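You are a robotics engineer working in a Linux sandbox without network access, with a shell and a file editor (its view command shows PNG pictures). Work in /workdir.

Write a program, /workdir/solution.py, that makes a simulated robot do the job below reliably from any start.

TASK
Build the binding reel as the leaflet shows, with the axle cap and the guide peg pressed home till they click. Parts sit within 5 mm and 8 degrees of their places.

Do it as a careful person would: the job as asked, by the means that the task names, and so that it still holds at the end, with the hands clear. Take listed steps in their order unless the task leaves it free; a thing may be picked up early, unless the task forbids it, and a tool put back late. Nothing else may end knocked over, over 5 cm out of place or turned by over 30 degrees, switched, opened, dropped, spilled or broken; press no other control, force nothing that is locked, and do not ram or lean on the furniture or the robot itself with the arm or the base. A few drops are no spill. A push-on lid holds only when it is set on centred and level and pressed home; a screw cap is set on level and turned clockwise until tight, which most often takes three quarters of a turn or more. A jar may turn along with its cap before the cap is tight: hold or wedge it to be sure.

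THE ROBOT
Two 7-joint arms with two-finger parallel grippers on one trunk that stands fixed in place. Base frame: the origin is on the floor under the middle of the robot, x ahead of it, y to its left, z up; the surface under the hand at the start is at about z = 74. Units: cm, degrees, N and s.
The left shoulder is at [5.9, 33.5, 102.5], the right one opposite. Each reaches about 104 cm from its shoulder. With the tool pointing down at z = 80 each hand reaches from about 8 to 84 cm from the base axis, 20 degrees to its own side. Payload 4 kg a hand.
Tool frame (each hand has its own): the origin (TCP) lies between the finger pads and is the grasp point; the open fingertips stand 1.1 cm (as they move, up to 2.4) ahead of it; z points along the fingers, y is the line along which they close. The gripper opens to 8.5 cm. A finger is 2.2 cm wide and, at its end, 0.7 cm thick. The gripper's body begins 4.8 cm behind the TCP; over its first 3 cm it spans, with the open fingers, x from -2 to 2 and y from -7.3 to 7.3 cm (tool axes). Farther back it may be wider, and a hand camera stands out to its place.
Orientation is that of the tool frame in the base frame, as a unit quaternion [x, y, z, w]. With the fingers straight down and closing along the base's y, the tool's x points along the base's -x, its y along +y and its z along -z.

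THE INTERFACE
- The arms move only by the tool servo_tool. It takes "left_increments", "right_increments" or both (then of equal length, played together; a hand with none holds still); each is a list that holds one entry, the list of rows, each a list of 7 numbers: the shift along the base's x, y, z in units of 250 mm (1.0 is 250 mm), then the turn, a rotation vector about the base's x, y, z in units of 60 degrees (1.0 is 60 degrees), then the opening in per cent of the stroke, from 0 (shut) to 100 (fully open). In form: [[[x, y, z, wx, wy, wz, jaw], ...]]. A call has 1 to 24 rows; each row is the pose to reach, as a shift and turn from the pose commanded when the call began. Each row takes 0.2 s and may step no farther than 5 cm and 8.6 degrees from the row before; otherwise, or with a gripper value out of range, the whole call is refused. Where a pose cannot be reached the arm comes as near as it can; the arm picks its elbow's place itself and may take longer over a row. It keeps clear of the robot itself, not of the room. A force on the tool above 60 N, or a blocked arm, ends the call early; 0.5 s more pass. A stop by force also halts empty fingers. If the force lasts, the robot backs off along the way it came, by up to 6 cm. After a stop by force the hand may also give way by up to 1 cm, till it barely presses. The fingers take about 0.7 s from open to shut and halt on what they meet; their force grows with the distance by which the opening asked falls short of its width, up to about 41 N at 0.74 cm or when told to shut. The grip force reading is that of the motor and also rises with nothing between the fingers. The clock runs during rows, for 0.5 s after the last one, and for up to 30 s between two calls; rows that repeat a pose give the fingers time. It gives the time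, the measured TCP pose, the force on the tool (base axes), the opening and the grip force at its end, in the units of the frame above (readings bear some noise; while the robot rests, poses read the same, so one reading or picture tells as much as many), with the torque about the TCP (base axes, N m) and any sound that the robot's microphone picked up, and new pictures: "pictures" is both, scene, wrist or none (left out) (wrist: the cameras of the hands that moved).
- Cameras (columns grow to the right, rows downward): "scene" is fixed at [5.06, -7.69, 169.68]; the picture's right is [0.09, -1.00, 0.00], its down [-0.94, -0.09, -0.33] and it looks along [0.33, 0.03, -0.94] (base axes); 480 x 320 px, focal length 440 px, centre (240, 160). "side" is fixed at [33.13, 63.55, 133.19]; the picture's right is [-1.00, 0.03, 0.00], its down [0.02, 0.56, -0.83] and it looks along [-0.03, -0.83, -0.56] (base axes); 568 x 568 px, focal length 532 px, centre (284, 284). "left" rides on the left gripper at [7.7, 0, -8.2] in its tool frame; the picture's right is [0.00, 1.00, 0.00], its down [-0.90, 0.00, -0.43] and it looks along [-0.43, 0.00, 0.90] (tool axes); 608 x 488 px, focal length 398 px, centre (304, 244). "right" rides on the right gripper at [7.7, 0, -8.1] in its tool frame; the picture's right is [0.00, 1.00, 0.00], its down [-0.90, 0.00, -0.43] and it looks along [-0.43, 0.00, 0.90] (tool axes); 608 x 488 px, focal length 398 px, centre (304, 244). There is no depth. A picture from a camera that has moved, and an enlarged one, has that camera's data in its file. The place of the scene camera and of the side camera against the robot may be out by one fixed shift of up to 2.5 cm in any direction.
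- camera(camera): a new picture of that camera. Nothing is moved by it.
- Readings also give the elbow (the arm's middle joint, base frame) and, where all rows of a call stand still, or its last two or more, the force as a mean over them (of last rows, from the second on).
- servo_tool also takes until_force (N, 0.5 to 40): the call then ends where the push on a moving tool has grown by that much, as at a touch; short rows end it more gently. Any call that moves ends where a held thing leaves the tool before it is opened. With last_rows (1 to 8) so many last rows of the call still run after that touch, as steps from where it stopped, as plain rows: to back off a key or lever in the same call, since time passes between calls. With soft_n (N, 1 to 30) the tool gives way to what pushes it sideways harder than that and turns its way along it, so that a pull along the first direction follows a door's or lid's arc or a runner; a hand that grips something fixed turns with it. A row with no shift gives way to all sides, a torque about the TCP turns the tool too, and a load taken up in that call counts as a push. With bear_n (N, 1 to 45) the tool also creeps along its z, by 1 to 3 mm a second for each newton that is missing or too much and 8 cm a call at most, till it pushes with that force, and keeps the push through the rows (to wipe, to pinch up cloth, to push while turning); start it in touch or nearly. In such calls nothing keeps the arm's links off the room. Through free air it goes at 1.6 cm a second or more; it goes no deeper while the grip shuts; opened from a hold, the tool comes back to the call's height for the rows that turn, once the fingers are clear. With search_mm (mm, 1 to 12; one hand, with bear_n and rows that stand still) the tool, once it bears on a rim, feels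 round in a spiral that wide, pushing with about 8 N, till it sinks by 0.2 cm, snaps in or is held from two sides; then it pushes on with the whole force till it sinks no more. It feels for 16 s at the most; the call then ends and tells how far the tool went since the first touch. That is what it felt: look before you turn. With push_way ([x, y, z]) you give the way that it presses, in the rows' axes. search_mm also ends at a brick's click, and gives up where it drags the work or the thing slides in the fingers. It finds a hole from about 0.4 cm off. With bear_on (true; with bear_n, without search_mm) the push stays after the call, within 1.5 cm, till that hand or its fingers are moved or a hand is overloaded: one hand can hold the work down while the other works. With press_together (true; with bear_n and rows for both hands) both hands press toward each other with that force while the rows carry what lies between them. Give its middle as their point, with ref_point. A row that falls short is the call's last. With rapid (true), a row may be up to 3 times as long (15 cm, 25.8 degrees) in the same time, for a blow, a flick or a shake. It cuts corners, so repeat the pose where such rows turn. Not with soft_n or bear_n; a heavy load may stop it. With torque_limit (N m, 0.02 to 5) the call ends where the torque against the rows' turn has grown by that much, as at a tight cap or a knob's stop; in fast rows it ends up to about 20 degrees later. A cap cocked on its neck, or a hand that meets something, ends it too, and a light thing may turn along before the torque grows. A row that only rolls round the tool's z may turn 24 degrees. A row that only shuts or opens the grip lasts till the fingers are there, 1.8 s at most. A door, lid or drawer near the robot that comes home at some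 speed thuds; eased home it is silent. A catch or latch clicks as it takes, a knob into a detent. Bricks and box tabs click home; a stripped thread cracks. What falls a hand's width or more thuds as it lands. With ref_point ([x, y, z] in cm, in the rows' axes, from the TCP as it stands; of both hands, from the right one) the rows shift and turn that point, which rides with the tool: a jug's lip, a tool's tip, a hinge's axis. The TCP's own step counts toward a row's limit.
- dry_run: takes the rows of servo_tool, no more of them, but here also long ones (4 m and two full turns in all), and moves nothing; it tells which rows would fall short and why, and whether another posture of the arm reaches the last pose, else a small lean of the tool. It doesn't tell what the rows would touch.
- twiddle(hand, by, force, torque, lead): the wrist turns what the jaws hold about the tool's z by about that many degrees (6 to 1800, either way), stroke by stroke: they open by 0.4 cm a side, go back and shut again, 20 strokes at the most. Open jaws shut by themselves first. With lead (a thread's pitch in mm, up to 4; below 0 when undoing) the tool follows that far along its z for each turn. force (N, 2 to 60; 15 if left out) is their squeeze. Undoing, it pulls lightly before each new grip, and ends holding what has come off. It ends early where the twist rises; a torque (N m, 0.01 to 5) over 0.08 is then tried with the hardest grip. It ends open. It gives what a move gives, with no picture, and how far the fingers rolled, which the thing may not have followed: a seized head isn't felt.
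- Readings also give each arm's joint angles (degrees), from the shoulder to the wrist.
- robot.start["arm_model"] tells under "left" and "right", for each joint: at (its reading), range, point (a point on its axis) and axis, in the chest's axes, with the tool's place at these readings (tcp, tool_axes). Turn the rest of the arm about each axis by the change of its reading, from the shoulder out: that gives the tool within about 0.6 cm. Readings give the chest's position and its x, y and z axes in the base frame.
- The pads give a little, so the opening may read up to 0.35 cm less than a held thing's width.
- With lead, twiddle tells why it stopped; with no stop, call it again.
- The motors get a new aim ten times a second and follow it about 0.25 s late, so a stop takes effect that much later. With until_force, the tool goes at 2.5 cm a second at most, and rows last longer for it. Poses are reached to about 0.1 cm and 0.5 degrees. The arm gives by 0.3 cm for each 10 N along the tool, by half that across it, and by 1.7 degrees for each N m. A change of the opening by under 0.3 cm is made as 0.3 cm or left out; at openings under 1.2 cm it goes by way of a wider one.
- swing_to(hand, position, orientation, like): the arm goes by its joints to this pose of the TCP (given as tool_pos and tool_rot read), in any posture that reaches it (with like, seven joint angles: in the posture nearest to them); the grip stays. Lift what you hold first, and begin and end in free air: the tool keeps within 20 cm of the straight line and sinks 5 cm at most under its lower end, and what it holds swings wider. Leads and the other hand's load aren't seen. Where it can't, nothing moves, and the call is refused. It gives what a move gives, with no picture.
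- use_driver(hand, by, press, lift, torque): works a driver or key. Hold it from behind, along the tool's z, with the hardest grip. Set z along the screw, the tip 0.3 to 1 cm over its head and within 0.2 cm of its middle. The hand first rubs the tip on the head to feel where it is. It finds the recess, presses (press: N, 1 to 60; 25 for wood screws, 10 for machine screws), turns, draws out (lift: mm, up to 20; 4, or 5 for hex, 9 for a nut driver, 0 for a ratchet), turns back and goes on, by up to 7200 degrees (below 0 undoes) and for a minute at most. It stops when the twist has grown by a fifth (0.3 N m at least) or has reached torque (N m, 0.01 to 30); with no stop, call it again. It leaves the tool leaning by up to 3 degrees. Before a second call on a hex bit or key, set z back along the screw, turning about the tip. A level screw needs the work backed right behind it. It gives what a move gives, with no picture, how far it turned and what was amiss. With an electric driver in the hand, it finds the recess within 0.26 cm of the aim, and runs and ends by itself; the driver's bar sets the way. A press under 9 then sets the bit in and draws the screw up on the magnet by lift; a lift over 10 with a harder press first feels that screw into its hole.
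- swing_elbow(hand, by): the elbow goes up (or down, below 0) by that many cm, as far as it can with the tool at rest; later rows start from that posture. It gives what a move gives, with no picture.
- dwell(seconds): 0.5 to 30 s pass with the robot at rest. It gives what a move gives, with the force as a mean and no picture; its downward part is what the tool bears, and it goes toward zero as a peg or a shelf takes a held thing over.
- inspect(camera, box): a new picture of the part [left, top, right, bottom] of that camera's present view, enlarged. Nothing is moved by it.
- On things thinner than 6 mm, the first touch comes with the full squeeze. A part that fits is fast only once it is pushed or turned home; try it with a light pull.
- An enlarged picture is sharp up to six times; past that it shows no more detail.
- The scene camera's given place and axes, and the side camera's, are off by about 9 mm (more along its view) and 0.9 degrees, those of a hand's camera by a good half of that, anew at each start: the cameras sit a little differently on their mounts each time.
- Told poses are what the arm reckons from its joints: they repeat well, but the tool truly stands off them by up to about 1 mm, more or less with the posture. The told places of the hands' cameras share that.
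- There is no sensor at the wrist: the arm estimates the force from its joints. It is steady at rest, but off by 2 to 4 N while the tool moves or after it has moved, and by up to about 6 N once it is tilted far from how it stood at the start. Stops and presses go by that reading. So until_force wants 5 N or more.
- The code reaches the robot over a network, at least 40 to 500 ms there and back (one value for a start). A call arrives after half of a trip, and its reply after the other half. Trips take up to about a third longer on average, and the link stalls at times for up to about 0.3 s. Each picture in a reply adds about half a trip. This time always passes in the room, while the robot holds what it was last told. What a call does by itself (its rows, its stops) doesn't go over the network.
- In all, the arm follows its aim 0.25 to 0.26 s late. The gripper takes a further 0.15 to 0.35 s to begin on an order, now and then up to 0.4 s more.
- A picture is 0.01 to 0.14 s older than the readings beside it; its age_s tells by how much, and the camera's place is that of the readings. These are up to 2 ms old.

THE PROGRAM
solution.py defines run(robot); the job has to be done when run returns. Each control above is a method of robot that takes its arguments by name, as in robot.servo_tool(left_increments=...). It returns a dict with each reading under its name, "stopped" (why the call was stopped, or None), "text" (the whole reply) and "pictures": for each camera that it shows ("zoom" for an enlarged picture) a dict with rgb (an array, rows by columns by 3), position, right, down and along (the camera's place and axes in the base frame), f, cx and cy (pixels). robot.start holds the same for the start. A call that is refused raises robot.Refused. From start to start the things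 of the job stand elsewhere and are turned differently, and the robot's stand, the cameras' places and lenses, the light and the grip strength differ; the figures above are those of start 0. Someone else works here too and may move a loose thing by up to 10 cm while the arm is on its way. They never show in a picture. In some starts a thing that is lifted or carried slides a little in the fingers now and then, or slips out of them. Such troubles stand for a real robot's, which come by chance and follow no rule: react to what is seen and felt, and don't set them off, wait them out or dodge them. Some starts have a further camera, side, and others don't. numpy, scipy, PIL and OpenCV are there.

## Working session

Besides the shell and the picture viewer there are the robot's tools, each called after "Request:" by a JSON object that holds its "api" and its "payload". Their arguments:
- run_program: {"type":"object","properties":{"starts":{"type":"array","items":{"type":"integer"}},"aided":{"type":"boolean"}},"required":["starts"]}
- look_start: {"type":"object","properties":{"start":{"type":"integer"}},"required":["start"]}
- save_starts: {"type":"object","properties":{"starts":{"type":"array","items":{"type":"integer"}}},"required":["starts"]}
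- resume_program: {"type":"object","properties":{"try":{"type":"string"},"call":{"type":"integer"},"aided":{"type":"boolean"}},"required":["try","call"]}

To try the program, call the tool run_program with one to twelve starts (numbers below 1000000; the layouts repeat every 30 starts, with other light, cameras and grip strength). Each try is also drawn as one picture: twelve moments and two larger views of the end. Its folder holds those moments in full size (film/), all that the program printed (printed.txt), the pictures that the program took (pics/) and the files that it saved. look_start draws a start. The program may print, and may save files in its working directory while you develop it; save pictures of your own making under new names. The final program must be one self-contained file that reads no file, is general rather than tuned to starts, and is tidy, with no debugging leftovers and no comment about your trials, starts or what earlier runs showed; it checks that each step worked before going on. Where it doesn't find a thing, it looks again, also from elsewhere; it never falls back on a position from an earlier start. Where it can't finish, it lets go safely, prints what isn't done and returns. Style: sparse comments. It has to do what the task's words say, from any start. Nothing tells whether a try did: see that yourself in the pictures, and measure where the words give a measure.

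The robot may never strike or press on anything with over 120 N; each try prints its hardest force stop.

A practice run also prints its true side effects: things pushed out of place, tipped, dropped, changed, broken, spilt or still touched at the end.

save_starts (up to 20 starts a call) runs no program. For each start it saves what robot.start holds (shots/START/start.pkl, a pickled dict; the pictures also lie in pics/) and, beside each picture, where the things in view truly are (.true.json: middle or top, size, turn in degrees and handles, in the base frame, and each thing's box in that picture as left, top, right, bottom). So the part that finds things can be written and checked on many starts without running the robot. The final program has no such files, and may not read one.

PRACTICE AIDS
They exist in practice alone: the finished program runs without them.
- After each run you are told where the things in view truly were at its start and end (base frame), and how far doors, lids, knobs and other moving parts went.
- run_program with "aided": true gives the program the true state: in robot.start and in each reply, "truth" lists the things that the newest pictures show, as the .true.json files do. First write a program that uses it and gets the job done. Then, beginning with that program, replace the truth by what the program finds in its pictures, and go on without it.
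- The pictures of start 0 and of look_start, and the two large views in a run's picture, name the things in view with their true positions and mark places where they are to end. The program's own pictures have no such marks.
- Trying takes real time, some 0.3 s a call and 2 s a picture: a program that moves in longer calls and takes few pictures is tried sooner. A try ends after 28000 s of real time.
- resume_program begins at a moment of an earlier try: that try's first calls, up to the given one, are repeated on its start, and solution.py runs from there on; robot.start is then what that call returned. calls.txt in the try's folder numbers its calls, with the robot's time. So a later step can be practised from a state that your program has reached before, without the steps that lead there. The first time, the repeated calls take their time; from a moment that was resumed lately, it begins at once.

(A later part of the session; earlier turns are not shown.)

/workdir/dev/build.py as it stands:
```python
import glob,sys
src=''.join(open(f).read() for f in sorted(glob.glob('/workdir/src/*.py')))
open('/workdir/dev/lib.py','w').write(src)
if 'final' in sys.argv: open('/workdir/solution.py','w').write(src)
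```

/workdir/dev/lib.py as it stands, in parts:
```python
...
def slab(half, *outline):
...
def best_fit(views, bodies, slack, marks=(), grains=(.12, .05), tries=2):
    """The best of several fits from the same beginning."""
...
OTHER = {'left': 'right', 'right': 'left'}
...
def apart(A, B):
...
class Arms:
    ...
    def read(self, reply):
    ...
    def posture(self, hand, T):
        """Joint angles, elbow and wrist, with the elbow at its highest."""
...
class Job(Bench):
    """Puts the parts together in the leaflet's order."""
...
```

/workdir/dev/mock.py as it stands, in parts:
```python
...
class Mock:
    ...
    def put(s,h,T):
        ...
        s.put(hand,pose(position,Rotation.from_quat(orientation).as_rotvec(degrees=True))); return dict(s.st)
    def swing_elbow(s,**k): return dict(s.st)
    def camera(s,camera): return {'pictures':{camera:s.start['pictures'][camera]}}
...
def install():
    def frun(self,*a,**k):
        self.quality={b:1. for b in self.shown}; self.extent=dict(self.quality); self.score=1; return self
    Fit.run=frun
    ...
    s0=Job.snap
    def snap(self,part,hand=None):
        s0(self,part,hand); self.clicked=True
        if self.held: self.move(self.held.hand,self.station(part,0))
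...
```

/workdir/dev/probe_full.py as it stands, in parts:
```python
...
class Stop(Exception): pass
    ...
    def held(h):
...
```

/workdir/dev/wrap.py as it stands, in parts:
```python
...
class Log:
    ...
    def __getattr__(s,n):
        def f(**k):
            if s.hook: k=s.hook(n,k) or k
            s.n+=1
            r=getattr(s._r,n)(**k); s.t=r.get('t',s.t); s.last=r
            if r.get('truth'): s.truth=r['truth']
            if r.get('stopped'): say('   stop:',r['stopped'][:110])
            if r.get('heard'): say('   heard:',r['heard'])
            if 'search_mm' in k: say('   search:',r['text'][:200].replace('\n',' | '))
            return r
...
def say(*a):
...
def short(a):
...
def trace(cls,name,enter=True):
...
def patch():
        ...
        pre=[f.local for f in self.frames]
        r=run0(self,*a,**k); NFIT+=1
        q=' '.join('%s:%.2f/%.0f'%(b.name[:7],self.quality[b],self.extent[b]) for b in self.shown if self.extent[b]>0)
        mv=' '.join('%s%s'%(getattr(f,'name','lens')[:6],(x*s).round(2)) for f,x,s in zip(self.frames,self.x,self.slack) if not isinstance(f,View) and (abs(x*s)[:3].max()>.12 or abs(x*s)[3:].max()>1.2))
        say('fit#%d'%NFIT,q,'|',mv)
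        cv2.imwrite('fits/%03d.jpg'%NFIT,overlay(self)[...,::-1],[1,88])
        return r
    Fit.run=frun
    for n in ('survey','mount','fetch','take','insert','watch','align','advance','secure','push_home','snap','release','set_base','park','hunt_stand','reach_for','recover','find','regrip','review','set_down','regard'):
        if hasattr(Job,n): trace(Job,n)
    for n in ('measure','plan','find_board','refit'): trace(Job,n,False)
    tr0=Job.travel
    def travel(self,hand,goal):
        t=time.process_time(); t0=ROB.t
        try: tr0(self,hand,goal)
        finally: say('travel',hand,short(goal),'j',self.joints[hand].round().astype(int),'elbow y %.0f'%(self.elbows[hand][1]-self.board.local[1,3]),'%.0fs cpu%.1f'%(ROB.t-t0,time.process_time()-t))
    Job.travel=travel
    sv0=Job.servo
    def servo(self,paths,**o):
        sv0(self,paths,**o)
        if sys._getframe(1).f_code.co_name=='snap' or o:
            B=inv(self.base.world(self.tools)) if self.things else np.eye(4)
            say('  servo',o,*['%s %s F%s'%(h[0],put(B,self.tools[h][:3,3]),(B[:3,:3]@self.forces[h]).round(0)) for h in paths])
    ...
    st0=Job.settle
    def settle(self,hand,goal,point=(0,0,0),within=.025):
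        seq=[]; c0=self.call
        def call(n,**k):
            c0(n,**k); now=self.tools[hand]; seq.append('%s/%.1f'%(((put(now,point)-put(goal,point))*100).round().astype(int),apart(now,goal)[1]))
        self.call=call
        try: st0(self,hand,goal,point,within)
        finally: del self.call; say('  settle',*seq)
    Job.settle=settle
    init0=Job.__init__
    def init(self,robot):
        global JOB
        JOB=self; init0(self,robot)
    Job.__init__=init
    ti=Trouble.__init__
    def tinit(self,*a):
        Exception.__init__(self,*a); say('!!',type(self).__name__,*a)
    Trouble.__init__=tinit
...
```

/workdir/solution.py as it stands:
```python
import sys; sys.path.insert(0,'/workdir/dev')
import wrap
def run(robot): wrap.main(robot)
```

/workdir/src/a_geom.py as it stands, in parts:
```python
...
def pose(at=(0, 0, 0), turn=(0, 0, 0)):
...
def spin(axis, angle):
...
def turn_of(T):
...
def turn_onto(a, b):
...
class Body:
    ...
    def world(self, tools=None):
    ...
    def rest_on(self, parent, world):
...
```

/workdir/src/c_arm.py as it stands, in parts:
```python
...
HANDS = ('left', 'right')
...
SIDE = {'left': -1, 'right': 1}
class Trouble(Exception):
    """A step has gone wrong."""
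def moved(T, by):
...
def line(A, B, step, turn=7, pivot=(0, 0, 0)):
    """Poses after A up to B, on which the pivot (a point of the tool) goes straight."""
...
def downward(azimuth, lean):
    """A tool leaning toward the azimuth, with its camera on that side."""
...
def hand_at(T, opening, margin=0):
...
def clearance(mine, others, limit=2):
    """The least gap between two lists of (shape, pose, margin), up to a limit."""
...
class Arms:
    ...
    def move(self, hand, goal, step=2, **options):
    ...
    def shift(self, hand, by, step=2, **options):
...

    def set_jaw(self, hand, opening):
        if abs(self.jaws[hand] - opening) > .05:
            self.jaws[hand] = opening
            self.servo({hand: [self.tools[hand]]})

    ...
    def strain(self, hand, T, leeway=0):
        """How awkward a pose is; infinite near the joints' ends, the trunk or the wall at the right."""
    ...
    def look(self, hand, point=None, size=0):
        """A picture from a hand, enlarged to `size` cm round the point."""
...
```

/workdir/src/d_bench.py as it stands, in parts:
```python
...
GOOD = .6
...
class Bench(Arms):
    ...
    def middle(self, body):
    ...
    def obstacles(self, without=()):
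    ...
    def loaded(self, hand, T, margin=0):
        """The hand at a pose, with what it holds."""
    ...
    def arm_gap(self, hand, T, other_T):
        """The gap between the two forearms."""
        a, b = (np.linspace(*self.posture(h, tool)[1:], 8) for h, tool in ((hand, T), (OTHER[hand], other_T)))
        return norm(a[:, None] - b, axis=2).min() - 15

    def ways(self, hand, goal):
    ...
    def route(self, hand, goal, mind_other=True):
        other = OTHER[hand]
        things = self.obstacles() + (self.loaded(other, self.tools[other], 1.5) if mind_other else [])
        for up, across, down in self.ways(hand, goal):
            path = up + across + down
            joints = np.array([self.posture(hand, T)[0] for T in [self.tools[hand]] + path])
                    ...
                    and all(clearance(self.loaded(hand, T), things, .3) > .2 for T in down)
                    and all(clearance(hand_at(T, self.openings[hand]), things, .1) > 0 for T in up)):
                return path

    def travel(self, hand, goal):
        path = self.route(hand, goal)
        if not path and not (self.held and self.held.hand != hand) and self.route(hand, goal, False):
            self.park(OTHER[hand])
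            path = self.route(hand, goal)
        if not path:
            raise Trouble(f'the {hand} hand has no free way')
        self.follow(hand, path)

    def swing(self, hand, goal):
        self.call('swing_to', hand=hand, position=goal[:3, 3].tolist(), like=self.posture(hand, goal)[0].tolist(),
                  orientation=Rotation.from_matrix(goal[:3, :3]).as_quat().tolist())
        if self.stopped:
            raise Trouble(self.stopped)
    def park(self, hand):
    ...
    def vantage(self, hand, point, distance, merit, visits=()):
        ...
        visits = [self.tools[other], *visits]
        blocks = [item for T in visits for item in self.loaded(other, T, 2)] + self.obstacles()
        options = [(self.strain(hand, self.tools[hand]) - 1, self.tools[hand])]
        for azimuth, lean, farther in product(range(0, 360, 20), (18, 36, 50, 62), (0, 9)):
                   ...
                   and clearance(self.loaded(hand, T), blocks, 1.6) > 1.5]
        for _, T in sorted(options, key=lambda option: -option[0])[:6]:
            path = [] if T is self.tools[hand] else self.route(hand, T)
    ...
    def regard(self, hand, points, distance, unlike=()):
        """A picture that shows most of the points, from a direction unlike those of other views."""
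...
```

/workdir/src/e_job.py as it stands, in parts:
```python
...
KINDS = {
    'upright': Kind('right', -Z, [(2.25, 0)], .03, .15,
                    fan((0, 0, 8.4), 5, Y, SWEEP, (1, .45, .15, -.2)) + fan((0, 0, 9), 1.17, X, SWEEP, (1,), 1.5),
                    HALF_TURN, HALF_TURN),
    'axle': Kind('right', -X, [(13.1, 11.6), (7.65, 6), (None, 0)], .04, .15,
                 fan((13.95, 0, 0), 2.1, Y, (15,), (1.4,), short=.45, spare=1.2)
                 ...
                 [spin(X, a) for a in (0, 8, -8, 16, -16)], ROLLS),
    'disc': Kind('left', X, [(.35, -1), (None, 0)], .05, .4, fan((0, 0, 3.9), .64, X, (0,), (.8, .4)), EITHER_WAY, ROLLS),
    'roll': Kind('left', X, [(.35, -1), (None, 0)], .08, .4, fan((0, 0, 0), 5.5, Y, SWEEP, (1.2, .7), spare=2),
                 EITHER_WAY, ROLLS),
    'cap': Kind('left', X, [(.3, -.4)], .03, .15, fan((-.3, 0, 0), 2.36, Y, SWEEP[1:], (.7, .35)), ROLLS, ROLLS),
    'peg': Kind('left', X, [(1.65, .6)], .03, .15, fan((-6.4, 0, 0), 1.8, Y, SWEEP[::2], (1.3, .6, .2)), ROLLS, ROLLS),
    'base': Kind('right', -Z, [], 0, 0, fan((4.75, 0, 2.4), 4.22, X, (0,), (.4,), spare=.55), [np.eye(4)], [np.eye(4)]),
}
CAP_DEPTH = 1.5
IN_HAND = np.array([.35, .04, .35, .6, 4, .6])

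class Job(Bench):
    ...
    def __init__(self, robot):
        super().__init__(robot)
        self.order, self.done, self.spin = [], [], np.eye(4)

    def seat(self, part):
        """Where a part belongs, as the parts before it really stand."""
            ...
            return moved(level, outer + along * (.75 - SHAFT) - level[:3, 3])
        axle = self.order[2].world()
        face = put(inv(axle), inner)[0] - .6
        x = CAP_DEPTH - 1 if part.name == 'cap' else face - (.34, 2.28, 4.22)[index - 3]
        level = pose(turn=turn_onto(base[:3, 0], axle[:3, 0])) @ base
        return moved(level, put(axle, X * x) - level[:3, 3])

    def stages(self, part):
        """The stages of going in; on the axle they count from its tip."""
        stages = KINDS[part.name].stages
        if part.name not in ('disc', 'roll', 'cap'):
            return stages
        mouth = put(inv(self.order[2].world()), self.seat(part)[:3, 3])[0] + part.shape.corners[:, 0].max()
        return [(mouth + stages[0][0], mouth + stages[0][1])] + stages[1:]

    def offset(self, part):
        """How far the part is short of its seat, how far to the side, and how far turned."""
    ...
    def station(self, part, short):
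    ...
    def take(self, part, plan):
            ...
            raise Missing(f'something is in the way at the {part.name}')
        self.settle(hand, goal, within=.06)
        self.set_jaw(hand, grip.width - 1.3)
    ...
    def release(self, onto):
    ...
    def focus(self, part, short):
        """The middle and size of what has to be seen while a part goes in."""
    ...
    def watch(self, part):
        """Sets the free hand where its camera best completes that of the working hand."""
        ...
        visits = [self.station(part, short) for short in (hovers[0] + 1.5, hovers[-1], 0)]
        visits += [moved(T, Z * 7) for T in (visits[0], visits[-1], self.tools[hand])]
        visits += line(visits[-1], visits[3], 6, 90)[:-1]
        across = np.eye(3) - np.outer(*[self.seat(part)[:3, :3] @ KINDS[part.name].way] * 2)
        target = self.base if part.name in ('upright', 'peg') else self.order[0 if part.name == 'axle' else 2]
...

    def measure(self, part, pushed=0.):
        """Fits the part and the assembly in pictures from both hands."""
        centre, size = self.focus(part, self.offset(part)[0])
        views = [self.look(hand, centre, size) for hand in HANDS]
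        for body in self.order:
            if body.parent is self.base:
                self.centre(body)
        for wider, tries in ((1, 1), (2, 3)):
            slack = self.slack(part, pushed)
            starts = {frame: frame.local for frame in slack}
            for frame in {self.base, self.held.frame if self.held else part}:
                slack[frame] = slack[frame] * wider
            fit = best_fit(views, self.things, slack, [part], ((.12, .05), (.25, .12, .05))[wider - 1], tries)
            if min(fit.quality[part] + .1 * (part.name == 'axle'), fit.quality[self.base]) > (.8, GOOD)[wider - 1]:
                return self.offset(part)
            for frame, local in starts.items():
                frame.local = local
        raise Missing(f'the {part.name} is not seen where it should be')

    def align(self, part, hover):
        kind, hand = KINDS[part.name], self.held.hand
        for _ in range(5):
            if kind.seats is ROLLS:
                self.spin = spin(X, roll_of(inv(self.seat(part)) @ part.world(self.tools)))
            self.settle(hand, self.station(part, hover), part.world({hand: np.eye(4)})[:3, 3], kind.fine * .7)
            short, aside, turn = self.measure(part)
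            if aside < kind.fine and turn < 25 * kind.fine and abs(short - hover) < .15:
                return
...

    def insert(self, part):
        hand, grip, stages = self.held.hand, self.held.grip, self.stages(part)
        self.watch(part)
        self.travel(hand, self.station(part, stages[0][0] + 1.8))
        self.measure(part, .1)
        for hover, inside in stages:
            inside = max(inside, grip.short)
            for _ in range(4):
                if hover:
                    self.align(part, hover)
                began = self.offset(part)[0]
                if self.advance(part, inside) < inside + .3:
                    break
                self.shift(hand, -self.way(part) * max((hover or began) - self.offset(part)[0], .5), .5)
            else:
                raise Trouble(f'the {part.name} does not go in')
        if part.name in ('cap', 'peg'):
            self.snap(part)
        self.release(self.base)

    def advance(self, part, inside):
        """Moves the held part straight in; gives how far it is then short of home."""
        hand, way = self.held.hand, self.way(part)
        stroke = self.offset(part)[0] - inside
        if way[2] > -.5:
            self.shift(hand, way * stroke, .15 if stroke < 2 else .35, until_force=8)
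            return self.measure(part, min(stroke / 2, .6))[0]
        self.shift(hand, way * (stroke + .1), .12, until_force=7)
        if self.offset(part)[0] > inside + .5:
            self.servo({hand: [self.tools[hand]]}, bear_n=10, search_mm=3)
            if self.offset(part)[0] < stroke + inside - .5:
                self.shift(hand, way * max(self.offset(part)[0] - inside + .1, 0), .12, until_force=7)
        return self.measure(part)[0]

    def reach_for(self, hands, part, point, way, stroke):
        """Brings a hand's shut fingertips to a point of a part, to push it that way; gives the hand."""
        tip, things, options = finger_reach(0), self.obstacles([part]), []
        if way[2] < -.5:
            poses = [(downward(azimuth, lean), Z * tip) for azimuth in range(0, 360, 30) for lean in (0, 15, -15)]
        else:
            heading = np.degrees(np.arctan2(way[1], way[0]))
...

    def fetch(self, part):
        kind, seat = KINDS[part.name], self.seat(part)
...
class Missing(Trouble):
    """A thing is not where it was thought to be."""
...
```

```bash
cd /workdir && cat > dev/tr.sh <<'EOF'
#!/bin/bash
# tr.sh run start-pattern [n] : trace without repeated fits
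f=$(ls -d /workdir/runs/$1*|head -1)/trace.txt
sed -n "/${2:-mount}/,\$p" $f | awk '{ if ($3 ~ /^fit#/) {last=$0; next} if (last!="") print last; last=""; print }' | sed 's/  */ /g; s/ cpu[0-9.]*//' | cut -c1-${4:-170} | head -${3:-60}
EOF
chmod +x dev/tr.sh; grep settle runs/020_start1/trace.txt | sed 's/  */ /g' | cut -c1-200 | head -24; dev/tr.sh 020_start1 "mount disc" 50; dev/tr.sh 020_start4 "insert" 10; tail -5 /tmp/mock15.txt
```

```text
 37 82.8 settle [-1 5 4]/0.2 [0 3 3]/0.2
 48 96.4 settle [-2 2 9]/0.3 [-1 0 -8]/0.3 [11 -1 5]/0.4 [-3 0 0]/0.3 [-2 0 1]/0.3 [-2 1 0]/0.3
 63 114.0 settle [4 0 8]/0.4 [ 3 0 -2]/0.4
 73 124.9 settle [-4 2 3]/0.6 [3 3 4]/0.3 [ 3 5 -7]/0.3 [-11 5 3]/0.3 [-1 -5 1]/0.3 [1 6 3]/0.3
 81 130.6 settle [ 0 -7 -10]/0.4 [ 0 -8 5]/0.3 [0 6 3]/0.3 [ 2 4 -5]/0.3 [ 5 -1 0]/0.3 [ 5 -1 -1]/0.3
 89 136.2 settle [-8 -8 5]/0.3 [-8 7 2]/0.3 [4 3 0]/0.2 [ 5 -6 0]/0.2 [-6 7 -5]/0.2 [ 5 -7 3]/0.2
 97 141.8 settle [ 2 3 -6]/0.3 [-8 4 5]/0.3 [4 3 2]/0.3 [ 3 -1 1]/0.3 [ 0 -1 -3]/0.3 [ 0 -1 -2]/0.3
 116 164.0 settle [3 1 6]/0.6 [1 2 3]/0.6 [2 2 3]/0.2 [2 2 3]/0.2
 126 180.0 settle [12 -1 7]/0.2 [-1 -1 3]/0.2 [ 1 -1 1]/0.2
 134 186.4 settle [-4 2 1]/0.3 [-4 2 1]/0.3 [7 2 8]/0.3 [ -6 -12 -6]/0.4 [ 8 -1 3]/0.3 [-6 1 -7]/0.3
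 142 193.1 settle [ 6 2 -6]/0.4 [13 2 1]/0.2 [-7 5 5]/0.3 [ 0 -1 3]/0.2 [-6 0 -2]/0.3 [-2 -1 -6]/0.4
 150 199.4 settle [5 2 9]/0.3 [ 3 0 -3]/0.2 [-4 -2 -4]/0.2 [-6 1 1]/0.2 [ 8 0 -1]/0.2 [-3 2 7]/0.2
 158 205.9 settle [ 0 -4 -1]/0.0 [-1 -4 0]/0.1 [ 0 -4 -1]/0.0 [ 1 9 -6]/0.0 [ 3 -1 0]/0.2 [2 0 1]/0.2
 169 216.9 settle [-2 -3 3]/0.3 [ 7 -1 4]/0.3 [-6 -3 -3]/0.3 [-5 -2 -3]/0.3 [5 8 3]/0.3 [ 4 -5 -2]/0.3
 177 222.6 settle [-4 9 6]/0.1 [-9 -3 2]/0.2 [-1 -4 2]/0.2 [-1 -4 2]/0.2 [0 6 2]/0.3 [ 7 -5 3]/0.3
 184 227.5 settle [-2 2 -7]/0.2 [ 2 3 -9]/0.4 [ 2 1 -10]/0.5 [13 2 -2]/0.3 [1 0 0]/0.3
 190 231.5 settle [-2 1 6]/0.3 [-1 0 4]/0.3 [0 0 3]/0.3 [-1 0 2]/0.3
 198 237.4 settle [-8 -5 3]/0.4 [-8 5 1]/0.6 [ 4 -5 2]/0.3 [ 3 -4 2]/0.3 [1 7 2]/0.4 [-3 -1 -2]/0.4
 218 259.5 settle [-1 -4 6]/0.3 [ 0 -2 1]/0.3
 233 282.1 settle [ 0 -4 -4]/0.2
 245 298.6 settle [-8 0 -6]/0.1 [ 0 -5 -5]/0.1 [ 0 -4 3]/0.1 [2 6 1]/0.1 [ 1 -6 2]/0.1 [ 1 7 -1]/0.1
 251 302.8 settle [-4 -8 -8]/0.2 [-3 4 7]/0.3 [ 5 3 -3]/0.2 [3 2 0]/0.2
 270 331.0 settle [-4 3 -1]/0.2 [-2 2 0]/0.2
 224 264.6 mount disc
 224 264.6 fetch disc
 224 264.6 plan disc P[-19.1 8.5 4.9] lean180 cam-0 . (0 3.16 8.12) -> plan(left c0.0 w0.6)
 224 264.6 take disc plan(left c0.0 w0.6)
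 225 266.7 park right
 227 271.9 park -> True
 229 276.8 travel left P[-19.1 8.5 19.4] lean0 cam90 j [ 5 29 2 89 -1 63 -2] elbow y 21 10s
 230 276.8 fit#79 disc ho:0.99/31 disc:0.93/27 disc:0.96/30 | 
 230 276.8 refit disc holder . -> True
 230 276.8 fit#80 disc:0.94/27 disc ho:0.98/31 | 
 232 281.3 servo {'until_force': 9} l [-20.06 3.5 10.47] F[-0. -0. 1.]
 233 282.1 settle [ 0 -4 -4]/0.2
 234 283.6 insert disc
 234 283.6 watch disc
 237 292.7 travel left P[-6.1 5.1 15.2] lean0 cam90 j [ 21 30 1 94 -1 56 -19] elbow y 15 2s
 239 292.7 fit#81 base:1.00/35 upright:0.87/26 upright:1.00/0 axle:0.69/22 disc:0.91/58 | base[ 0.03 -0.12 0. 0. 0. 0.01]
 239 292.7 measure disc 0.10 -> (8.11 0.12 0.40)
 239 292.7 align disc 6.32
 245 298.6 settle [-8 0 -6]/0.1 [ 0 -5 -5]/0.1 [ 0 -4 3]/0.1 [2 6 1]/0.1 [ 1 -6 2]/0.1 [ 1 7 -1]/0.1
 247 298.6 fit#82 base:0.97/30 upright:0.91/35 upright:0.86/2 axle:0.63/23 disc:0.94/54 | 
 247 298.6 measure disc -> (6.39 0.10 0.22)
 251 302.8 settle [-4 -8 -8]/0.2 [-3 4 7]/0.3 [ 5 3 -3]/0.2 [3 2 0]/0.2
 253 302.8 fit#83 base:0.97/31 upright:0.92/35 upright:0.86/2 axle:0.62/23 disc:0.93/54 | 
 253 302.8 measure disc -> (6.34 0.04 0.29)
 253 302.8 advance disc 4.97
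 254 306.1 servo {'until_force': 8} l [-3.96 0.05 15.22] F[-0. 1. 0.]
 256 306.1 fit#84 base:0.97/33 upright:0.95/37 upright:0.79/6 axle:0.55/22 disc:0.93/52 | uprigh[ 0. -0.01 0.01 0.03 1.42 0.32] axle[ 0.14 0. 0.01 -0.23 -0.23 0.13]
 256 306.1 measure disc 0.60 -> (5.20 0.03 0.22)
 256 306.1 advance -> 5.20
 256 306.1 advance disc 0
 257 310.4 servo {'until_force': 8} l [ 1.15 0.05 15.24] F[-1. 0. 0.]
 259 310.4 fit#85 base:0.96/28 upright:0.93/29 upright:0.92/35 axle:0.63/39 disc:0.93/44 | uprigh[-0. -0. 0.02 -0.02 1.91 0.16] axle[ 1.13 -0. 0.01 -1.62 -0.2 0.07]
 259 310.4 measure disc 0.60 -> (0.13 0.01 0.22)
 259 310.4 advance -> 0.13
 259 310.4 release base
 261 313.9 secure disc
 263 313.9 fit#86 base:0.96/37 upright:0.95/32 upright:0.90/32 axle:0.74/40 disc:0.94/62 | uprigh[-0. 0. -0.02 -0.06 1.44 0.2 ]
 263 313.9 measure disc 0.10 -> (0.02 0.04 0.70)
 263 313.9 push_home axle
 263 313.9 reach_for . axle [50.17 -0.66 84.54] [0.01 1. 0. ] 1.19
 263 313.9 park left
 264 319.1 park -> True
 268 329.1 travel right P[14.6 5. 11.7] lean10 cam-180 j [ 33 37 8 92 -18 48 74] elbow y -30 15s
 270 331.0 settle [-4 3 -1]/0.2 [-2 2 0]/0.2
 271 332.0 reach_for -> right
 272 334.6 servo {'until_force': 10} r [10.36 -0.05 11.72] F[-0. 2. 1.]
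 276 336.9 fit#90 base:0.94/61 upright:0.90/10 upright:1.00/9 axle:0.78/23 disc:0.07/4 | axle[0.15 0. 0. 0.48 0.01 0.03]
 276 336.9 !! Missing the disc is not seen where it should be
 36 83.3 insert upright
 36 83.3 watch upright
 38 88.3 !! Trouble the left hand fell short of its way. 
 218  229.0    advance -> 1.10 cpu0.0
 218  229.0    snap cap
 218  229.0     reach_for . axle [ 47.11 -11.09  84.45] [-0.03  1.   -0.  ] 0.30
 218  229.0      !! Trouble the right hand has no free way
 218  229.0      travel right P[13.4  5.  11.5] lean10 cam-180 j [ 93  45   0  74  47  93 -17] elbow y -3 0s cpu0.1
```

```bash
cd /workdir && python3 - <<'EOF'
s=open('dev/wrap.py').read()
s=s.replace("    init0=Job.__init__","""    fo0=Job.follow
    def follow(self,hand,path,**o):
        j0=self.joints[hand]
        try: return fo0(self,hand,path,**o)
        except Trouble:
            say('follow failed: from',j0,'to',short(path[-1]),self.posture(hand,path[-1])[0].round(),'at',short(self.tools[hand]),self.joints[hand],'other',short(self.tools[OTHER[hand]]),[k for k in ROB.last if not k.startswith(('left','right','chest'))])
            if os.environ.get('DRY',1):
                k=int(np.argmin([sum(apart(T,self.tools[hand])) for T in path])); rest=path[k:k+12]; now=self.tools[hand]
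                r=ROB.dry_run(**{hand+'_increments':[[np.r_[(T-now)[:3,3]/25,turn_of(T@inv(now))/60,0].tolist() for T in rest]]}); say('dry',{a:b for a,b in r.items() if a!='text'},r['text'][:500])
            raise
    Job.follow=follow
    init0=Job.__init__""")
open('dev/wrap.py','w').write(s)
EOF
python3 dev/build.py
```

```text
(no output)
```

Request:
{"api": "run_program", "payload": {"starts": [4]}}

```text
start 4: the program ran to its end; ended at 90 s after 40 calls; force stops 0; side effects: reel upright0 is still touched; picture: runs/021_start4/film.png
truly, at the start (base frame, cm): reel base middle [52.1, -0.7, 76.1], turned -92.0 degrees; reel upright middle [55.0, -19.0, 80.8], turned -92.0 degrees; reel upright middle [54.8, -24.6, 80.8], turned -92.0 degrees; crank axle middle [39.0, -19.8, 79.0], turned -91.0 degrees; reel disc middle [56.4, 23.2, 79.6], turned 1.0 degrees; reel disc middle [56.3, 19.2, 79.6], turned 0.0 degrees; coral binding roll middle [40.4, 24.7, 78.3], turned 62.0 degrees; axle cap middle [40.2, 16.7, 76.8], turned 167.0 degrees; guide peg middle [37.8, 4.8, 79.0], turned -92.0 degrees; upright holder middle [54.9, -21.8, 75.6], turned -92.0 degrees; axle rest middle [39.0, -18.3, 78.0], turned -92.0 degrees; disc holder middle [56.3, 21.2, 76.1], turned -92.0 degrees; roll rest middle [40.3, 20.7, 75.3], turned -92.0 degrees; blue project board middle [47.1, 0.5, 74.4], turned -92.0 degrees; peg holder middle [37.8, 4.8, 75.8], turned -92.0 degrees; binding reel leaflet middle [77.9, 10.7, 87.3], turned -85.0 degrees
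truly, at the end (base frame, cm): reel base middle [52.1, -0.7, 76.1], turned -92.0 degrees; reel upright middle [55.0, -19.0, 80.8], turned -92.0 degrees; reel upright middle [54.8, -24.6, 80.8], turned -92.0 degrees; crank axle middle [39.0, -19.8, 79.0], turned -91.0 degrees; reel disc middle [56.4, 23.2, 79.6], turned 1.0 degrees; reel disc middle [56.3, 19.2, 79.6], turned 0.0 degrees; coral binding roll middle [40.4, 24.7, 78.3], turned 62.0 degrees; axle cap middle [40.2, 16.7, 76.8], turned 167.0 degrees; guide peg middle [37.8, 4.8, 79.0], turned -92.0 degrees; upright holder middle [54.9, -21.8, 75.6], turned -92.0 degrees; axle rest middle [39.0, -18.3, 78.0], turned -92.0 degrees; blue project board middle [47.1, 0.5, 74.4], turned -92.0 degrees; peg holder middle [37.8, 4.8, 75.8], turned -92.0 degrees; roll rest middle [40.3, 20.7, 75.3], turned -92.0 degrees; binding reel leaflet middle [77.9, 10.7, 87.3], turned -85.0 degrees; disc holder middle [56.3, 21.2, 76.1], turned -92.0 degrees
Not done: the left hand fell short of its way. 
calls 40 t 90 real 91 cpu 17 done 0
```

```bash
cd /workdir && dev/tr.sh 021 "insert" 14 900
```

```text
 37 84.5 insert upright
 37 84.5 watch upright
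 39 89.6 !! Trouble the left hand fell short of its way. 
 39 89.6 follow failed: from [ 1.4 8.9 -2.8 98. 0.7 73.1 -4.3] to P[14.6 -6.4 17.6] lean55 cam33 [ 76. 63. 0. 47. 46. 100. -13.] at P[10.3 -6.2 18.8] lean50 cam38 [ 67.6 55.8 -12.5 59.6 50.1 99.1 -25.2] other P[19.1 8.6 9.7] lean0 cam180 ['stopped', 'text', 't', 'pictures']
 40 89.6 dry {'stopped': None, 'left hand would fall short': 'row 1, 2 (row 1: the arm would meet the other arm; short by 1.4 cm and 3.0 degrees; no clear posture reaches the last pose from here; it does with the tool turned by [7.0, -12.0, -5.0] degrees about the base axes)', 'pictures': {}} left hand would fall short: row 1, 2 (row 1: the arm would meet the other arm; short by 1.4 cm and 3.0 degrees; no clear posture reaches the last pose from here; it does with the tool turned by [7.0, -12.0, -5.0] degrees about the base axes)
```

```bash
cd /workdir && python3 - <<'EOF'
s=open('src/c_arm.py').read()
a=s.index("    def servo(self"); b=s.index("    def follow(self")
s=s[:a]+'''    def rows(self, paths):
        rows = {}
        for hand, path in paths.items():
            now, jaw = self.tools[hand], np.clip(self.jaws[hand] / 8.5 * 100, 0, 100)
            rows[f'{hand}_increments'] = [[np.r_[(T - now)[:3, 3] / 25, turn_of(T @ inv(now)) / 60, jaw].tolist()
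                                           for T in path]]
        return rows

    def servo(self, paths, **options):
        self.call('servo_tool', **self.rows(paths), **options)

    def reaches(self, hand, path):
        try:
            return 'would fall short' not in self.robot.dry_run(**self.rows({hand: path[::-len(path) // 12][::-1]}))['text']
        except self.robot.Refused:
            return True

'''+s[b:]
a=s.index("    def settle(self"); b=s.index("    def set_jaw(self")
s=s[:a]+'''    def settle(self, hand, goal, point, way, within):
        """Moves till a point of the tool is right in line with its place, in spite of the joints' friction."""
        self.follow(hand, line(self.tools[hand], goal, 1, 4, point))
        for attempt in range(12):
            now = self.tools[hand]
            miss = put(goal, point) - put(now, point)
            if apart(now, goal)[1] > .5 and attempt < 4:
                self.move(hand, goal)
            elif norm(np.cross(miss, way)) > within * (1 + attempt / 12) or abs(miss @ way) > .1:
                self.shift(hand, miss * .7)
            else:
                break

'''+s[b:]
open('src/c_arm.py','w').write(s)

s=open('src/d_bench.py').read()
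s=s.replace("""        return norm(a[:, None] - b, axis=2).min() - 15
""","""        return min(norm(a[:, None] - b, axis=2).min() - 15, SIDE[hand] * (b - a)[-1, 1] - 5)
""").replace('"""The gap between the two forearms."""','"""The gap between the two forearms, which must not cross."""')
s=s.replace("""things, .1) > 0 for T in up)):
""","""things, .1) > 0 for T in up)
                    and (not mind_other or self.reaches(hand, path))):
""")
a=s.index("    def travel(self"); b=s.index("    def swing(self")
s=s[:a]+'''    def travel(self, hand, goal):
        """Goes to a pose; where the way is barred, an empty hand first makes room or starts afresh."""
        path = self.route(hand, goal)
        for mover in (OTHER[hand], hand)[::1 if path or self.route(hand, goal, False) else -1]:
            if not path and not (self.held and self.held.hand == mover):
                self.park(mover)
                path = self.route(hand, goal)
        if not path:
            raise Trouble(f'the {hand} hand has no free way')
        self.follow(hand, path)

'''+s[b:]
s=s.replace("blocks = [item for T in visits for item in self.loaded(other, T, 2)] + self.obstacles()","blocks = [item for T in visits for item in self.loaded(other, T, 3)] + self.obstacles()")
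s=s.replace("options = [(self.strain(hand, self.tools[hand]) - 1, self.tools[hand])]","options = [(self.strain(hand, self.tools[hand], 3) - 2, self.tools[hand])]")
s=s.replace("key=lambda option: -option[0])[:6]:","key=lambda option: -option[0])[:12]:")
open('src/d_bench.py','w').write(s)

s=open('src/e_job.py').read()
s=s.replace("[(.35, -1), (None, 0)], .05, .4,","[(.35, 0)], .05, .4,").replace("[(.35, -1), (None, 0)], .08, .4,","[(.35, 0)], .1, .4,").replace("[(.3, -.4)], .03, .15,","[(.3, 1)], .04, .2,")
s=s.replace("[(13.1, 11.6), (7.65, 6), (None, 0)], .04, .15,","[(12.95, 11.4), (7.5, 5.8), (None, 0)], .05, .2,")
s=s.replace("[(2.25, 0)], .03, .15,","[(2.25, 0)], .04, .15,").replace("[(1.65, .6)], .03, .15,","[(1.65, .6)], .04, .15,")
s=s.replace("CAP_DEPTH = 1.5\n","STACK = (5.63, 3.7, 1.77, .4)  # middles of disc, roll, disc and cap, from the axle's tip\nTIP = np.vstack([slab(.8, (-.7, 0), (.7, 0)), slab(1.1, (-.8, -.3), (.8, -.3), (-1.45, -1.3), (1.45, -1.3))]) + Z * 2.4\n")
a=s.index("        axle = self.order[2].world()\n"); b=s.index("    def offset(self")
s=s[:a]+'''        axle = self.order[2].world()
        level = pose(turn=turn_onto(base[:3, 0], axle[:3, 0])) @ base
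        return moved(level, put(axle, X * (STACK[index - 3] - self.offset(self.order[2])[0])) - level[:3, 3])

    def stages(self, part):
        """The stages of going in; for parts on the axle, the aim is taken just off its tip."""
        stages = KINDS[part.name].stages
        if part not in self.order[3:7]:
            return stages
        mouth = STACK[self.order.index(part) - 3] + part.shape.corners[:, 0].max()
        return [(mouth + hover, inside) for hover, inside in stages]

'''+s[b:]
s=s.replace("self.settle(hand, goal, within=.06)","self.settle(hand, goal, np.zeros(3), goal[:3, 2], .07)")
s=s.replace("part.world({hand: np.eye(4)})[:3, 3], kind.fine * .7)","part.world({hand: np.eye(4)})[:3, 3], self.way(part), kind.fine * .7)")
s=s.replace("""        for _ in range(5):
            if kind.seats""","""        for attempt in range(4):
            if kind.seats""").replace("if aside < kind.fine and turn < 25 * kind.fine and abs(short - hover) < .15:","if max(aside, turn / 20, abs(short - hover) / 5) < kind.fine * (1.2 + attempt / 3):")
s=s.replace("""        visits += [moved(T, Z * 7) for T in (visits[0], visits[-1], self.tools[hand])]
        visits += line(visits[-1], visits[3], 6, 90)[:-1]
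""","""        visits += [visits[-1] @ pose(-Z * 7)] + line(moved(self.tools[hand], Z * 3), moved(visits[0], Z * 3), 6, 90)
""")
a=s.index("    def measure(self"); b=s.index("    def align(self")
s=s[:a]+'''    def measure(self, part, pushed=0.):
        """Fits the part and the assembly in pictures from both hands, if need be from other places."""
        centre, size = self.focus(part, self.offset(part)[0])
        views = [self.look(hand, centre, size) for hand in HANDS]
        for body in self.order:
            if body.parent is self.base:
                self.centre(body)
        for wider, tries, enough in ((1, 1, .8), (2, 3, GOOD), (3, 3, GOOD)):
            if wider == 3:
                for hand in [OTHER[self.held.hand]] if self.held else HANDS:
                    views.append(self.regard(hand, put(part.world(self.tools), part.shape.skin[::8]), 28, views))
            slack = self.slack(part, pushed)
            starts = {frame: frame.local for frame in slack}
            for frame in (self.base, self.held.frame if self.held else part):
                slack[frame] = slack[frame] * wider
            fit = best_fit(views, self.things, slack, [part], (.25, .12, .05)[wider == 1:], tries)
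            if (min(fit.quality[part] + .1 * (part.name == 'axle'), fit.quality[self.base]) > enough
                    and fit.extent[part] > 2 * part.shape.radius):
                return self.offset(part)
            for frame, local in starts.items():
                frame.local = local
        raise Missing(f'the {part.name} is not seen where it should be')

'''+s[b:]
a=s.index("    def insert(self"); b=s.index("    def advance(self")
s=s[:a]+'''    def insert(self, part):
        hand, grip, stages = self.held.hand, self.held.grip, self.stages(part)
        self.watch(part)
        self.travel(hand, self.station(part, stages[0][0] + 1.8))
        self.watch(part)
        self.measure(part, .1)
        for hover, inside in stages:
            inside = max(inside, grip.short)
            for attempt in range(4):
                if attempt:
                    self.watch(part)
                if hover:
                    self.align(part, hover)
                if part in self.order[3:7]:
                    self.brace([self.station(part, 0), self.station(part, 0) @ pose(-Z * 7)])
                began = self.offset(part)[0]
                if self.advance(part, inside) < inside + .35:
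                    break
                self.shift(hand, -self.way(part) * max((hover or began) + .2 - self.offset(part)[0], .5), .5)
                self.unbrace()
            else:
                raise Trouble(f'the {part.name} does not go in')
        if part.name in ('cap', 'peg'):
            self.snap(part, hand)
        self.release(self.base)
        self.unbrace()

    def brace(self, visits=()):
        """Sets the right hand against the crank, so that the axle cannot be pushed out."""
        axle = self.order[2]
        way, stroke = self.way(axle), max(self.offset(axle)[0], 0)
        self.reach_for(['right'], axle, way, stroke, visits)
        self.shift('right', way * (stroke + .25), .15, until_force=8)
        axle.rest_on(self.base, moved(axle.world(), way * stroke))
        self.braced = True

    def unbrace(self):
        if self.braced:
            self.braced = False
            self.back_off('right', self.way(self.order[2]))

    def back_off(self, hand, way):
        away = moved(self.tools[hand], -way * 1.5)
        self.follow(hand, line(self.tools[hand], away, 2) + line(away, away @ pose(-Z * 5), 2))

'''+s[b:]
s=s.replace("self.order, self.done, self.spin = [], [], np.eye(4)","self.order, self.done, self.spin, self.braced = [], [], np.eye(4), False")
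s=s.replace("""            self.shift(hand, way * stroke, .15 if stroke < 2 else .35, until_force=8)
            return self.measure(part, min(stroke / 2, .6))[0]
""","""            if self.shift(hand, way * min(stroke, 1.2), .15, until_force=8) and stroke > 1.2:
                self.shift(hand, way * (self.offset(part)[0] - inside), .3, until_force=8)
            return self.measure(part, .1 if self.braced else .5)[0]
""")
a=s.index("    def reach_for(self"); b=s.index("    def fetch(self")
s=s[:a]+'''    def reach_for(self, hands, part, way, stroke, visits=()):
        """Brings a hand's shut fingertips to 0.3 cm off a part, to push it that way; gives the hand."""
        point = part.world()[:3, 3] + self.seat(part)[:3, :3] @ {
            'upright': Z * 11.2, 'axle': X * 13.55, 'disc': (-.32, 0, 1.6), 'roll': (-1.6, 0, 1.4), 'cap': -X,
            'peg': -X * 7.2}[part.name]
        if way[2] < -.5:
            poses = [downward(azimuth, lean) for azimuth in range(0, 360, 30) for lean in (0, 15, -15)]
        else:
            heading = np.degrees(np.arctan2(-way[1], -way[0]))
            poses = [spin(way, tilt) @ downward(heading, lean) @ spin(Z, roll)
                     for lean, roll, tilt in product((10, 20, 28, 45), range(0, 360, 90), (0, 15, -15))]
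        itself, options = [(part.shape, part.world(self.tools), 0)], []
        for hand in hands:
            things = self.obstacles([part]) + [item for T in visits for item in self.loaded(OTHER[hand], T, 1.5)]
            for T in poses:
                ahead = put(T, TIP) @ way
                T = moved(T, point - put(T, TIP[ahead > ahead.max() - .02].mean(0)))
                if self.strain(hand, T) < 4 and clearance(hand_at(moved(T, -way * .8), 0), itself, .6) > .5:
                    gap = min(clearance(hand_at(moved(T, way * d), 0), things, 2.5) for d in (-2, 0, stroke))
                    room = min([clearance(hand_at(T, 0), self.loaded(OTHER[hand], V), 6) for V in visits] + [6])
                    if gap > .1:
                        options.append((self.strain(hand, T) - 2 * min(gap, .6) - room / 4 + hands.index(hand), hand, T))
        if not options:
            raise Trouble(f'the {part.name} cannot be reached for a push')
        _, hand, T = min(options, key=lambda option: option[0])
        self.set_jaw(hand, 0)
        self.travel(hand, moved(T, -way * 2))
        self.settle(hand, moved(T, -way * .3), Z * 2, way, .07)
        return hand

    def push_home(self, part):
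        hands = sorted(HANDS, key=lambda hand: hand != KINDS[part.name].hand)
        way, stroke = self.way(part), self.offset(part)[0]
        if part in self.order[3:7]:
            hands = hands[:1]
            self.brace([moved(downward(0, 0), self.middle(part))])
        hand = self.reach_for(hands, part, way, stroke)
        if part.name in ('cap', 'peg'):
            self.snap(part, hand, .3)
        else:
            self.shift(hand, way * (stroke + .4), .15, until_force=10)
        part.rest_on(self.base, moved(part.world(), way * stroke))
        self.back_off(hand, way)
        self.unbrace()

    def snap(self, part, hand, gap=0.):
        """Presses the cap or the peg till it clicks; a bracing hand presses back as much."""
        way, stroke = self.way(part), max(self.offset(part)[0], 0) + gap
        ways = {hand: way, 'right': -way} if self.braced else {hand: way}
        began, rest, gone, force = self.tools, self.forces, dict.fromkeys(ways, 0.), 0
        for _ in range(60):
            steps = {h: .08 * (h == hand or force > 4) for h in ways}
            self.servo({h: [moved(self.tools[h], ways[h] * steps[h])] * 2 for h in ways})
            gone = {h: gone[h] + steps[h] for h in ways}
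            force = max((rest[h] - self.forces[h]) @ ways[h] for h in ways)
            closed = sum((self.tools[h] - began[h])[:3, 3] @ ways[h] for h in ways)
            if self.clicked or self.stopped or force > 50 or closed > stroke + .8:
                break
        strained = {h: np.clip(gone[h] - (self.tools[h] - began[h])[:3, 3] @ ways[h], 0, 2) for h in ways}
        self.servo({h: [moved(self.tools[h], -ways[h] * strained[h] * k / 4) for k in range(1, 5)] for h in ways})

    def secure(self, part):
        """Checks a part that has been put in, and pushes it the rest of the way."""
        for _ in range(4):
            short = self.measure(part, .1)[0]
            if short < KINDS[part.name].home + .2 * self.clicked and (self.clicked or part.name not in ('cap', 'peg')):
                return
            self.push_home(part)
        raise Trouble(f'the {part.name} is not home')

'''+s[b:]
open('src/e_job.py','w').write(s)

s=open('dev/wrap.py').read()
s=s.replace("def settle(self,hand,goal,point=(0,0,0),within=.025):","def settle(self,hand,goal,point,way,within):").replace("st0(self,hand,goal,point,within)","st0(self,hand,goal,point,way,within)").replace("say('  settle',*seq)","say('  settle',len(seq),seq[-1:])")
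s=s.replace("'reach_for',","'reach_for','brace',")
s=s.replace("            if r.get('truth')","            if n=='dry_run' and 'would fall' in r['text']: say('   dry:',r['text'][:140])\n            if r.get('truth')")
open('dev/wrap.py','w').write(s)
s=open('dev/mock.py').read()
s=s.replace("    def swing_elbow","    def dry_run(s,**k): return {'text':'ok'}\n    def swing_elbow").replace("def snap(self,part,hand=None):\n        s0(self,part,hand)","def snap(self,part,hand,gap=0):\n        s0(self,part,hand,gap)").replace("self.extent=dict(self.quality)","self.extent={b:99. for b in self.shown}")
open('dev/mock.py','w').write(s)
EOF
cat > dev/mockall.sh <<'EOF'
cd /workdir; export OMP_NUM_THREADS=1 OPENBLAS_NUM_THREADS=1; (python3 dev/mock.py $(seq 0 14) > /tmp/a.txt 2>&1 &  sleep 2; python3 dev/mock.py $(seq 15 29) > /tmp/b.txt 2>&1; wait); cat /tmp/a.txt /tmp/b.txt | cut -c1-150 | grep -v "done 8"; grep -h "plan .*->" /tmp/mock?.txt /tmp/mock??.txt | awk '{print $4,$(NF-3),$(NF-2),$(NF-1)}' | sort | uniq -c;  grep -c park /tmp/mock?.txt | tr '\n' ' '
EOF
bash dev/mockall.sh; sed -n '/mount disc/,$p' /tmp/mock1.txt | grep -E "travel|mount|park" | cut -c1-120
```

```text
     30 axle plan(right c0.0 w2.1)
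      1 base plan(left c0.0 w4.2)
      1 base plan(right c0.0 w4.2)
     16 cap plan(left c0.0 w2.4)
     14 cap plan(left c0.5 w2.4)
     60 disc plan(left c0.0 w0.6)
     30 peg plan(left c0.0 w1.8)
     30 roll plan(left c0.0 w5.5)
     60 upright plan(right c0.0 w5.0)
/tmp/mock0.txt:8 /tmp/mock1.txt:8 /tmp/mock2.txt:8 /tmp/mock3.txt:8 /tmp/mock4.txt:8 /tmp/mock5.txt:8 /tmp/mock6.txt:8 /tmp/mock7.txt:8 /tmp/mock8.txt:8 /tmp/mock9.txt:8  127  111.8  mount disc
 132  120.0     travel left P[-19.    8.5  19.4] lean0 cam90 j [ 5 29  0 88  0 63 -4] elbow y 21 8s cpu0.1
 143  136.0    travel left P[-6.   5.1 15.1] lean0 cam90 j [ 21  31   0  93   0  56 -20] elbow y 15 2s cpu0.0
 150  138.6      travel right P[14.  5. 11.] lean28 cam-0 j [ 20  37   0 101 -43  40 -78] elbow y -36 2s cpu0.0
 161  150.1  mount roll
 165  155.0     travel left P[-26.5  -5.1  12.6] lean21 cam-176 j [-15  31   0 104 -12  64 -69] elbow y 29 4s cpu0.0
 175  166.9    travel left P[-7.5  5.1 10.3] lean15 cam180 j [ 10  34   0 102 -22  44 -83] elbow y 19 3s cpu0.0
 182  169.7      travel right P[13.6  5.  10.5] lean10 cam90 j [ 30  38   0  91 -12  47 -23] elbow y -31 2s cpu0.0
 193  180.6  mount disc
 197  185.5     travel left P[-23.    8.5  19.4] lean0 cam90 j [ 0 29  0 89  0 63  1] elbow y 23 4s cpu0.0
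 206  196.3    travel left P[-6.   5.1 15.1] lean0 cam90 j [ 21  31   0  93   0  56 -20] elbow y 15 3s cpu0.0
 213  200.1      travel right P[13.7  5.  10.2] lean20 cam90 j [ 24  37   0  97 -28  41  -4] elbow y -34 3s cpu0.0
 224  209.0  mount cap
 228  213.9     travel left P[-19.   -7.5  12.2] lean15 cam180 j [ -8  19   0 125 -23  41 -64] elbow y 25 4s cpu0.0
 237  223.1    travel left P[-7.4  5.1 11.2] lean15 cam180 j [ 10  33   0 102 -21  45 -84] elbow y 19 2s cpu0.0
 244  225.9      travel right P[13.6  5.  10.5] lean10 cam90 j [ 30  38   0  91 -12  47 -23] elbow y -31 2s cpu0.1
 257  237.6  mount peg
 262  244.8     travel left P[-4.  -9.5 17. ] lean0 cam30 j [ 32  15   0 115   0  50  29] elbow y 17 6s cpu0.1
 272  256.5    travel left P[-3.5 -0.7 12.1] lean0 cam60 j [ 27  29   0 104   0  47   4] elbow y 14 3s cpu0.3
 287  264.8  park left
 289  267.1  park -> True cpu0.0
 289  267.1  park right
 292  270.9  park -> True cpu0.0
```

Request:
{"api": "run_program", "payload": {"starts": [1,4]}}

```text
start 1: the program ran to its end; ended at 375 s after 293 calls; force stops 0; side effects: none; picture: runs/022_start1/film.png
truly, at the start (base frame, cm): reel base middle [50.4, 9.6, 76.1], turned -91.0 degrees; reel upright middle [53.7, -8.6, 80.8], turned -91.0 degrees; reel upright middle [53.6, -14.2, 80.8], turned -91.0 degrees; crank axle middle [37.6, -9.8, 79.0], turned -89.0 degrees; reel disc middle [54.1, 33.6, 79.6], turned 2.0 degrees; reel disc middle [54.1, 29.6, 79.6], turned 2.0 degrees; coral binding roll middle [38.2, 34.7, 78.3], turned 63.0 degrees; axle cap middle [38.1, 26.7, 76.8], turned 168.0 degrees; guide peg middle [35.9, 14.8, 79.0], turned -91.0 degrees; axle rest middle [37.7, -8.3, 78.0], turned -91.0 degrees; disc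 holder middle [54.1, 31.6, 76.1], turned -91.0 degrees; roll rest middle [38.1, 30.7, 75.3], turned -91.0 degrees; upright holder middle [53.6, -11.4, 75.6], turned -91.0 degrees; blue project board middle [45.4, 10.7, 74.4], turned -91.0 degrees; peg holder middle [35.9, 14.8, 75.8], turned -91.0 degrees; binding reel leaflet middle [77.6, -3.0, 87.3], turned -91.0 degrees
truly, at the end (base frame, cm): reel base middle [50.4, 9.6, 76.1], turned -91.0 degrees; reel upright middle [50.3, 7.6, 81.0], turned -91.0 degrees; reel upright middle [50.3, 2.1, 81.0], turned -91.0 degrees; crank axle middle [50.3, 5.9, 82.7], turned 7.0 degrees; reel disc middle [50.4, 12.4, 84.5], turned 9.0 degrees; reel disc middle [50.4, 8.5, 84.5], turned 113.0 degrees; coral binding roll middle [50.4, 10.4, 84.5], turned 178.0 degrees; axle cap middle [38.0, 26.7, 76.8], turned -1.0 degrees; guide peg middle [35.9, 14.8, 79.0], turned -91.0 degrees; roll rest middle [38.0, 30.7, 75.3], turned -91.0 degrees; upright holder middle [53.6, -11.5, 75.6], turned -91.0 degrees; peg holder middle [35.9, 14.8, 75.8], turned -91.0 degrees; disc holder middle [54.1, 31.6, 76.1], turned -91.0 degrees; axle rest middle [37.7, -8.3, 78.0], turned -91.0 degrees; blue project board middle [45.4, 10.7, 74.4], turned -91.0 degrees; binding reel leaflet middle [77.6, -3.0, 87.3], turned -91.0 degrees
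Not done: the cap was not gripped
calls 293 t 375 real 527 cpu 45 done 6

start 4: the program ran to its end; ended at 559 s after 487 calls; force stops 1, the hardest at 60 N; side effects: none; picture: runs/022_start4/film.png
truly, at the start (base frame, cm): reel base middle [52.1, -0.7, 76.1], turned -92.0 degrees; reel upright middle [55.0, -19.0, 80.8], turned -92.0 degrees; reel upright middle [54.8, -24.6, 80.8], turned -92.0 degrees; crank axle middle [39.0, -19.8, 79.0], turned -91.0 degrees; reel disc middle [56.4, 23.2, 79.6], turned 1.0 degrees; reel disc middle [56.3, 19.2, 79.6], turned 0.0 degrees; coral binding roll middle [40.4, 24.7, 78.3], turned 62.0 degrees; axle cap middle [40.2, 16.7, 76.8], turned 167.0 degrees; guide peg middle [37.8, 4.8, 79.0], turned -92.0 degrees; upright holder middle [54.9, -21.8, 75.6], turned -92.0 degrees; axle rest middle [39.0, -18.3, 78.0], turned -92.0 degrees; disc holder middle [56.3, 21.2, 76.1], turned -92.0 degrees; roll rest middle [40.3, 20.7, 75.3], turned -92.0 degrees; blue project board middle [47.1, 0.5, 74.4], turned -92.0 degrees; peg holder middle [37.8, 4.8, 75.8], turned -92.0 degrees; binding reel leaflet middle [77.9, 10.7, 87.3], turned -85.0 degrees
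truly, at the end (base frame, cm): reel base middle [52.2, -0.8, 76.1], turned -92.0 degrees; reel upright middle [52.2, -2.8, 81.0], turned -92.0 degrees; reel upright middle [52.0, -8.2, 81.0], turned -92.0 degrees; crank axle middle [52.1, -4.4, 82.7], turned 106.0 degrees; reel disc middle [52.3, 1.9, 84.5], turned 44.0 degrees; reel disc middle [52.2, -1.9, 84.5], turned 178.0 degrees; coral binding roll middle [52.3, 0.0, 84.5], turned 178.0 degrees; axle cap middle [52.4, 3.5, 84.5], turned 150.0 degrees; guide peg middle [46.6, 3.9, 79.6], turned -90.0 degrees; axle rest middle [39.1, -18.3, 78.0], turned -92.0 degrees; roll rest middle [40.3, 20.7, 75.3], turned -92.0 degrees; upright holder middle [55.0, -21.8, 75.6], turned -92.0 degrees; disc holder middle [56.4, 21.1, 76.1], turned -92.0 degrees; peg holder middle [37.8, 4.7, 75.8], turned -92.0 degrees; blue project board middle [47.2, 0.4, 74.4], turned -92.0 degrees
calls 487 t 559 real 1187 cpu 62 done 8
```

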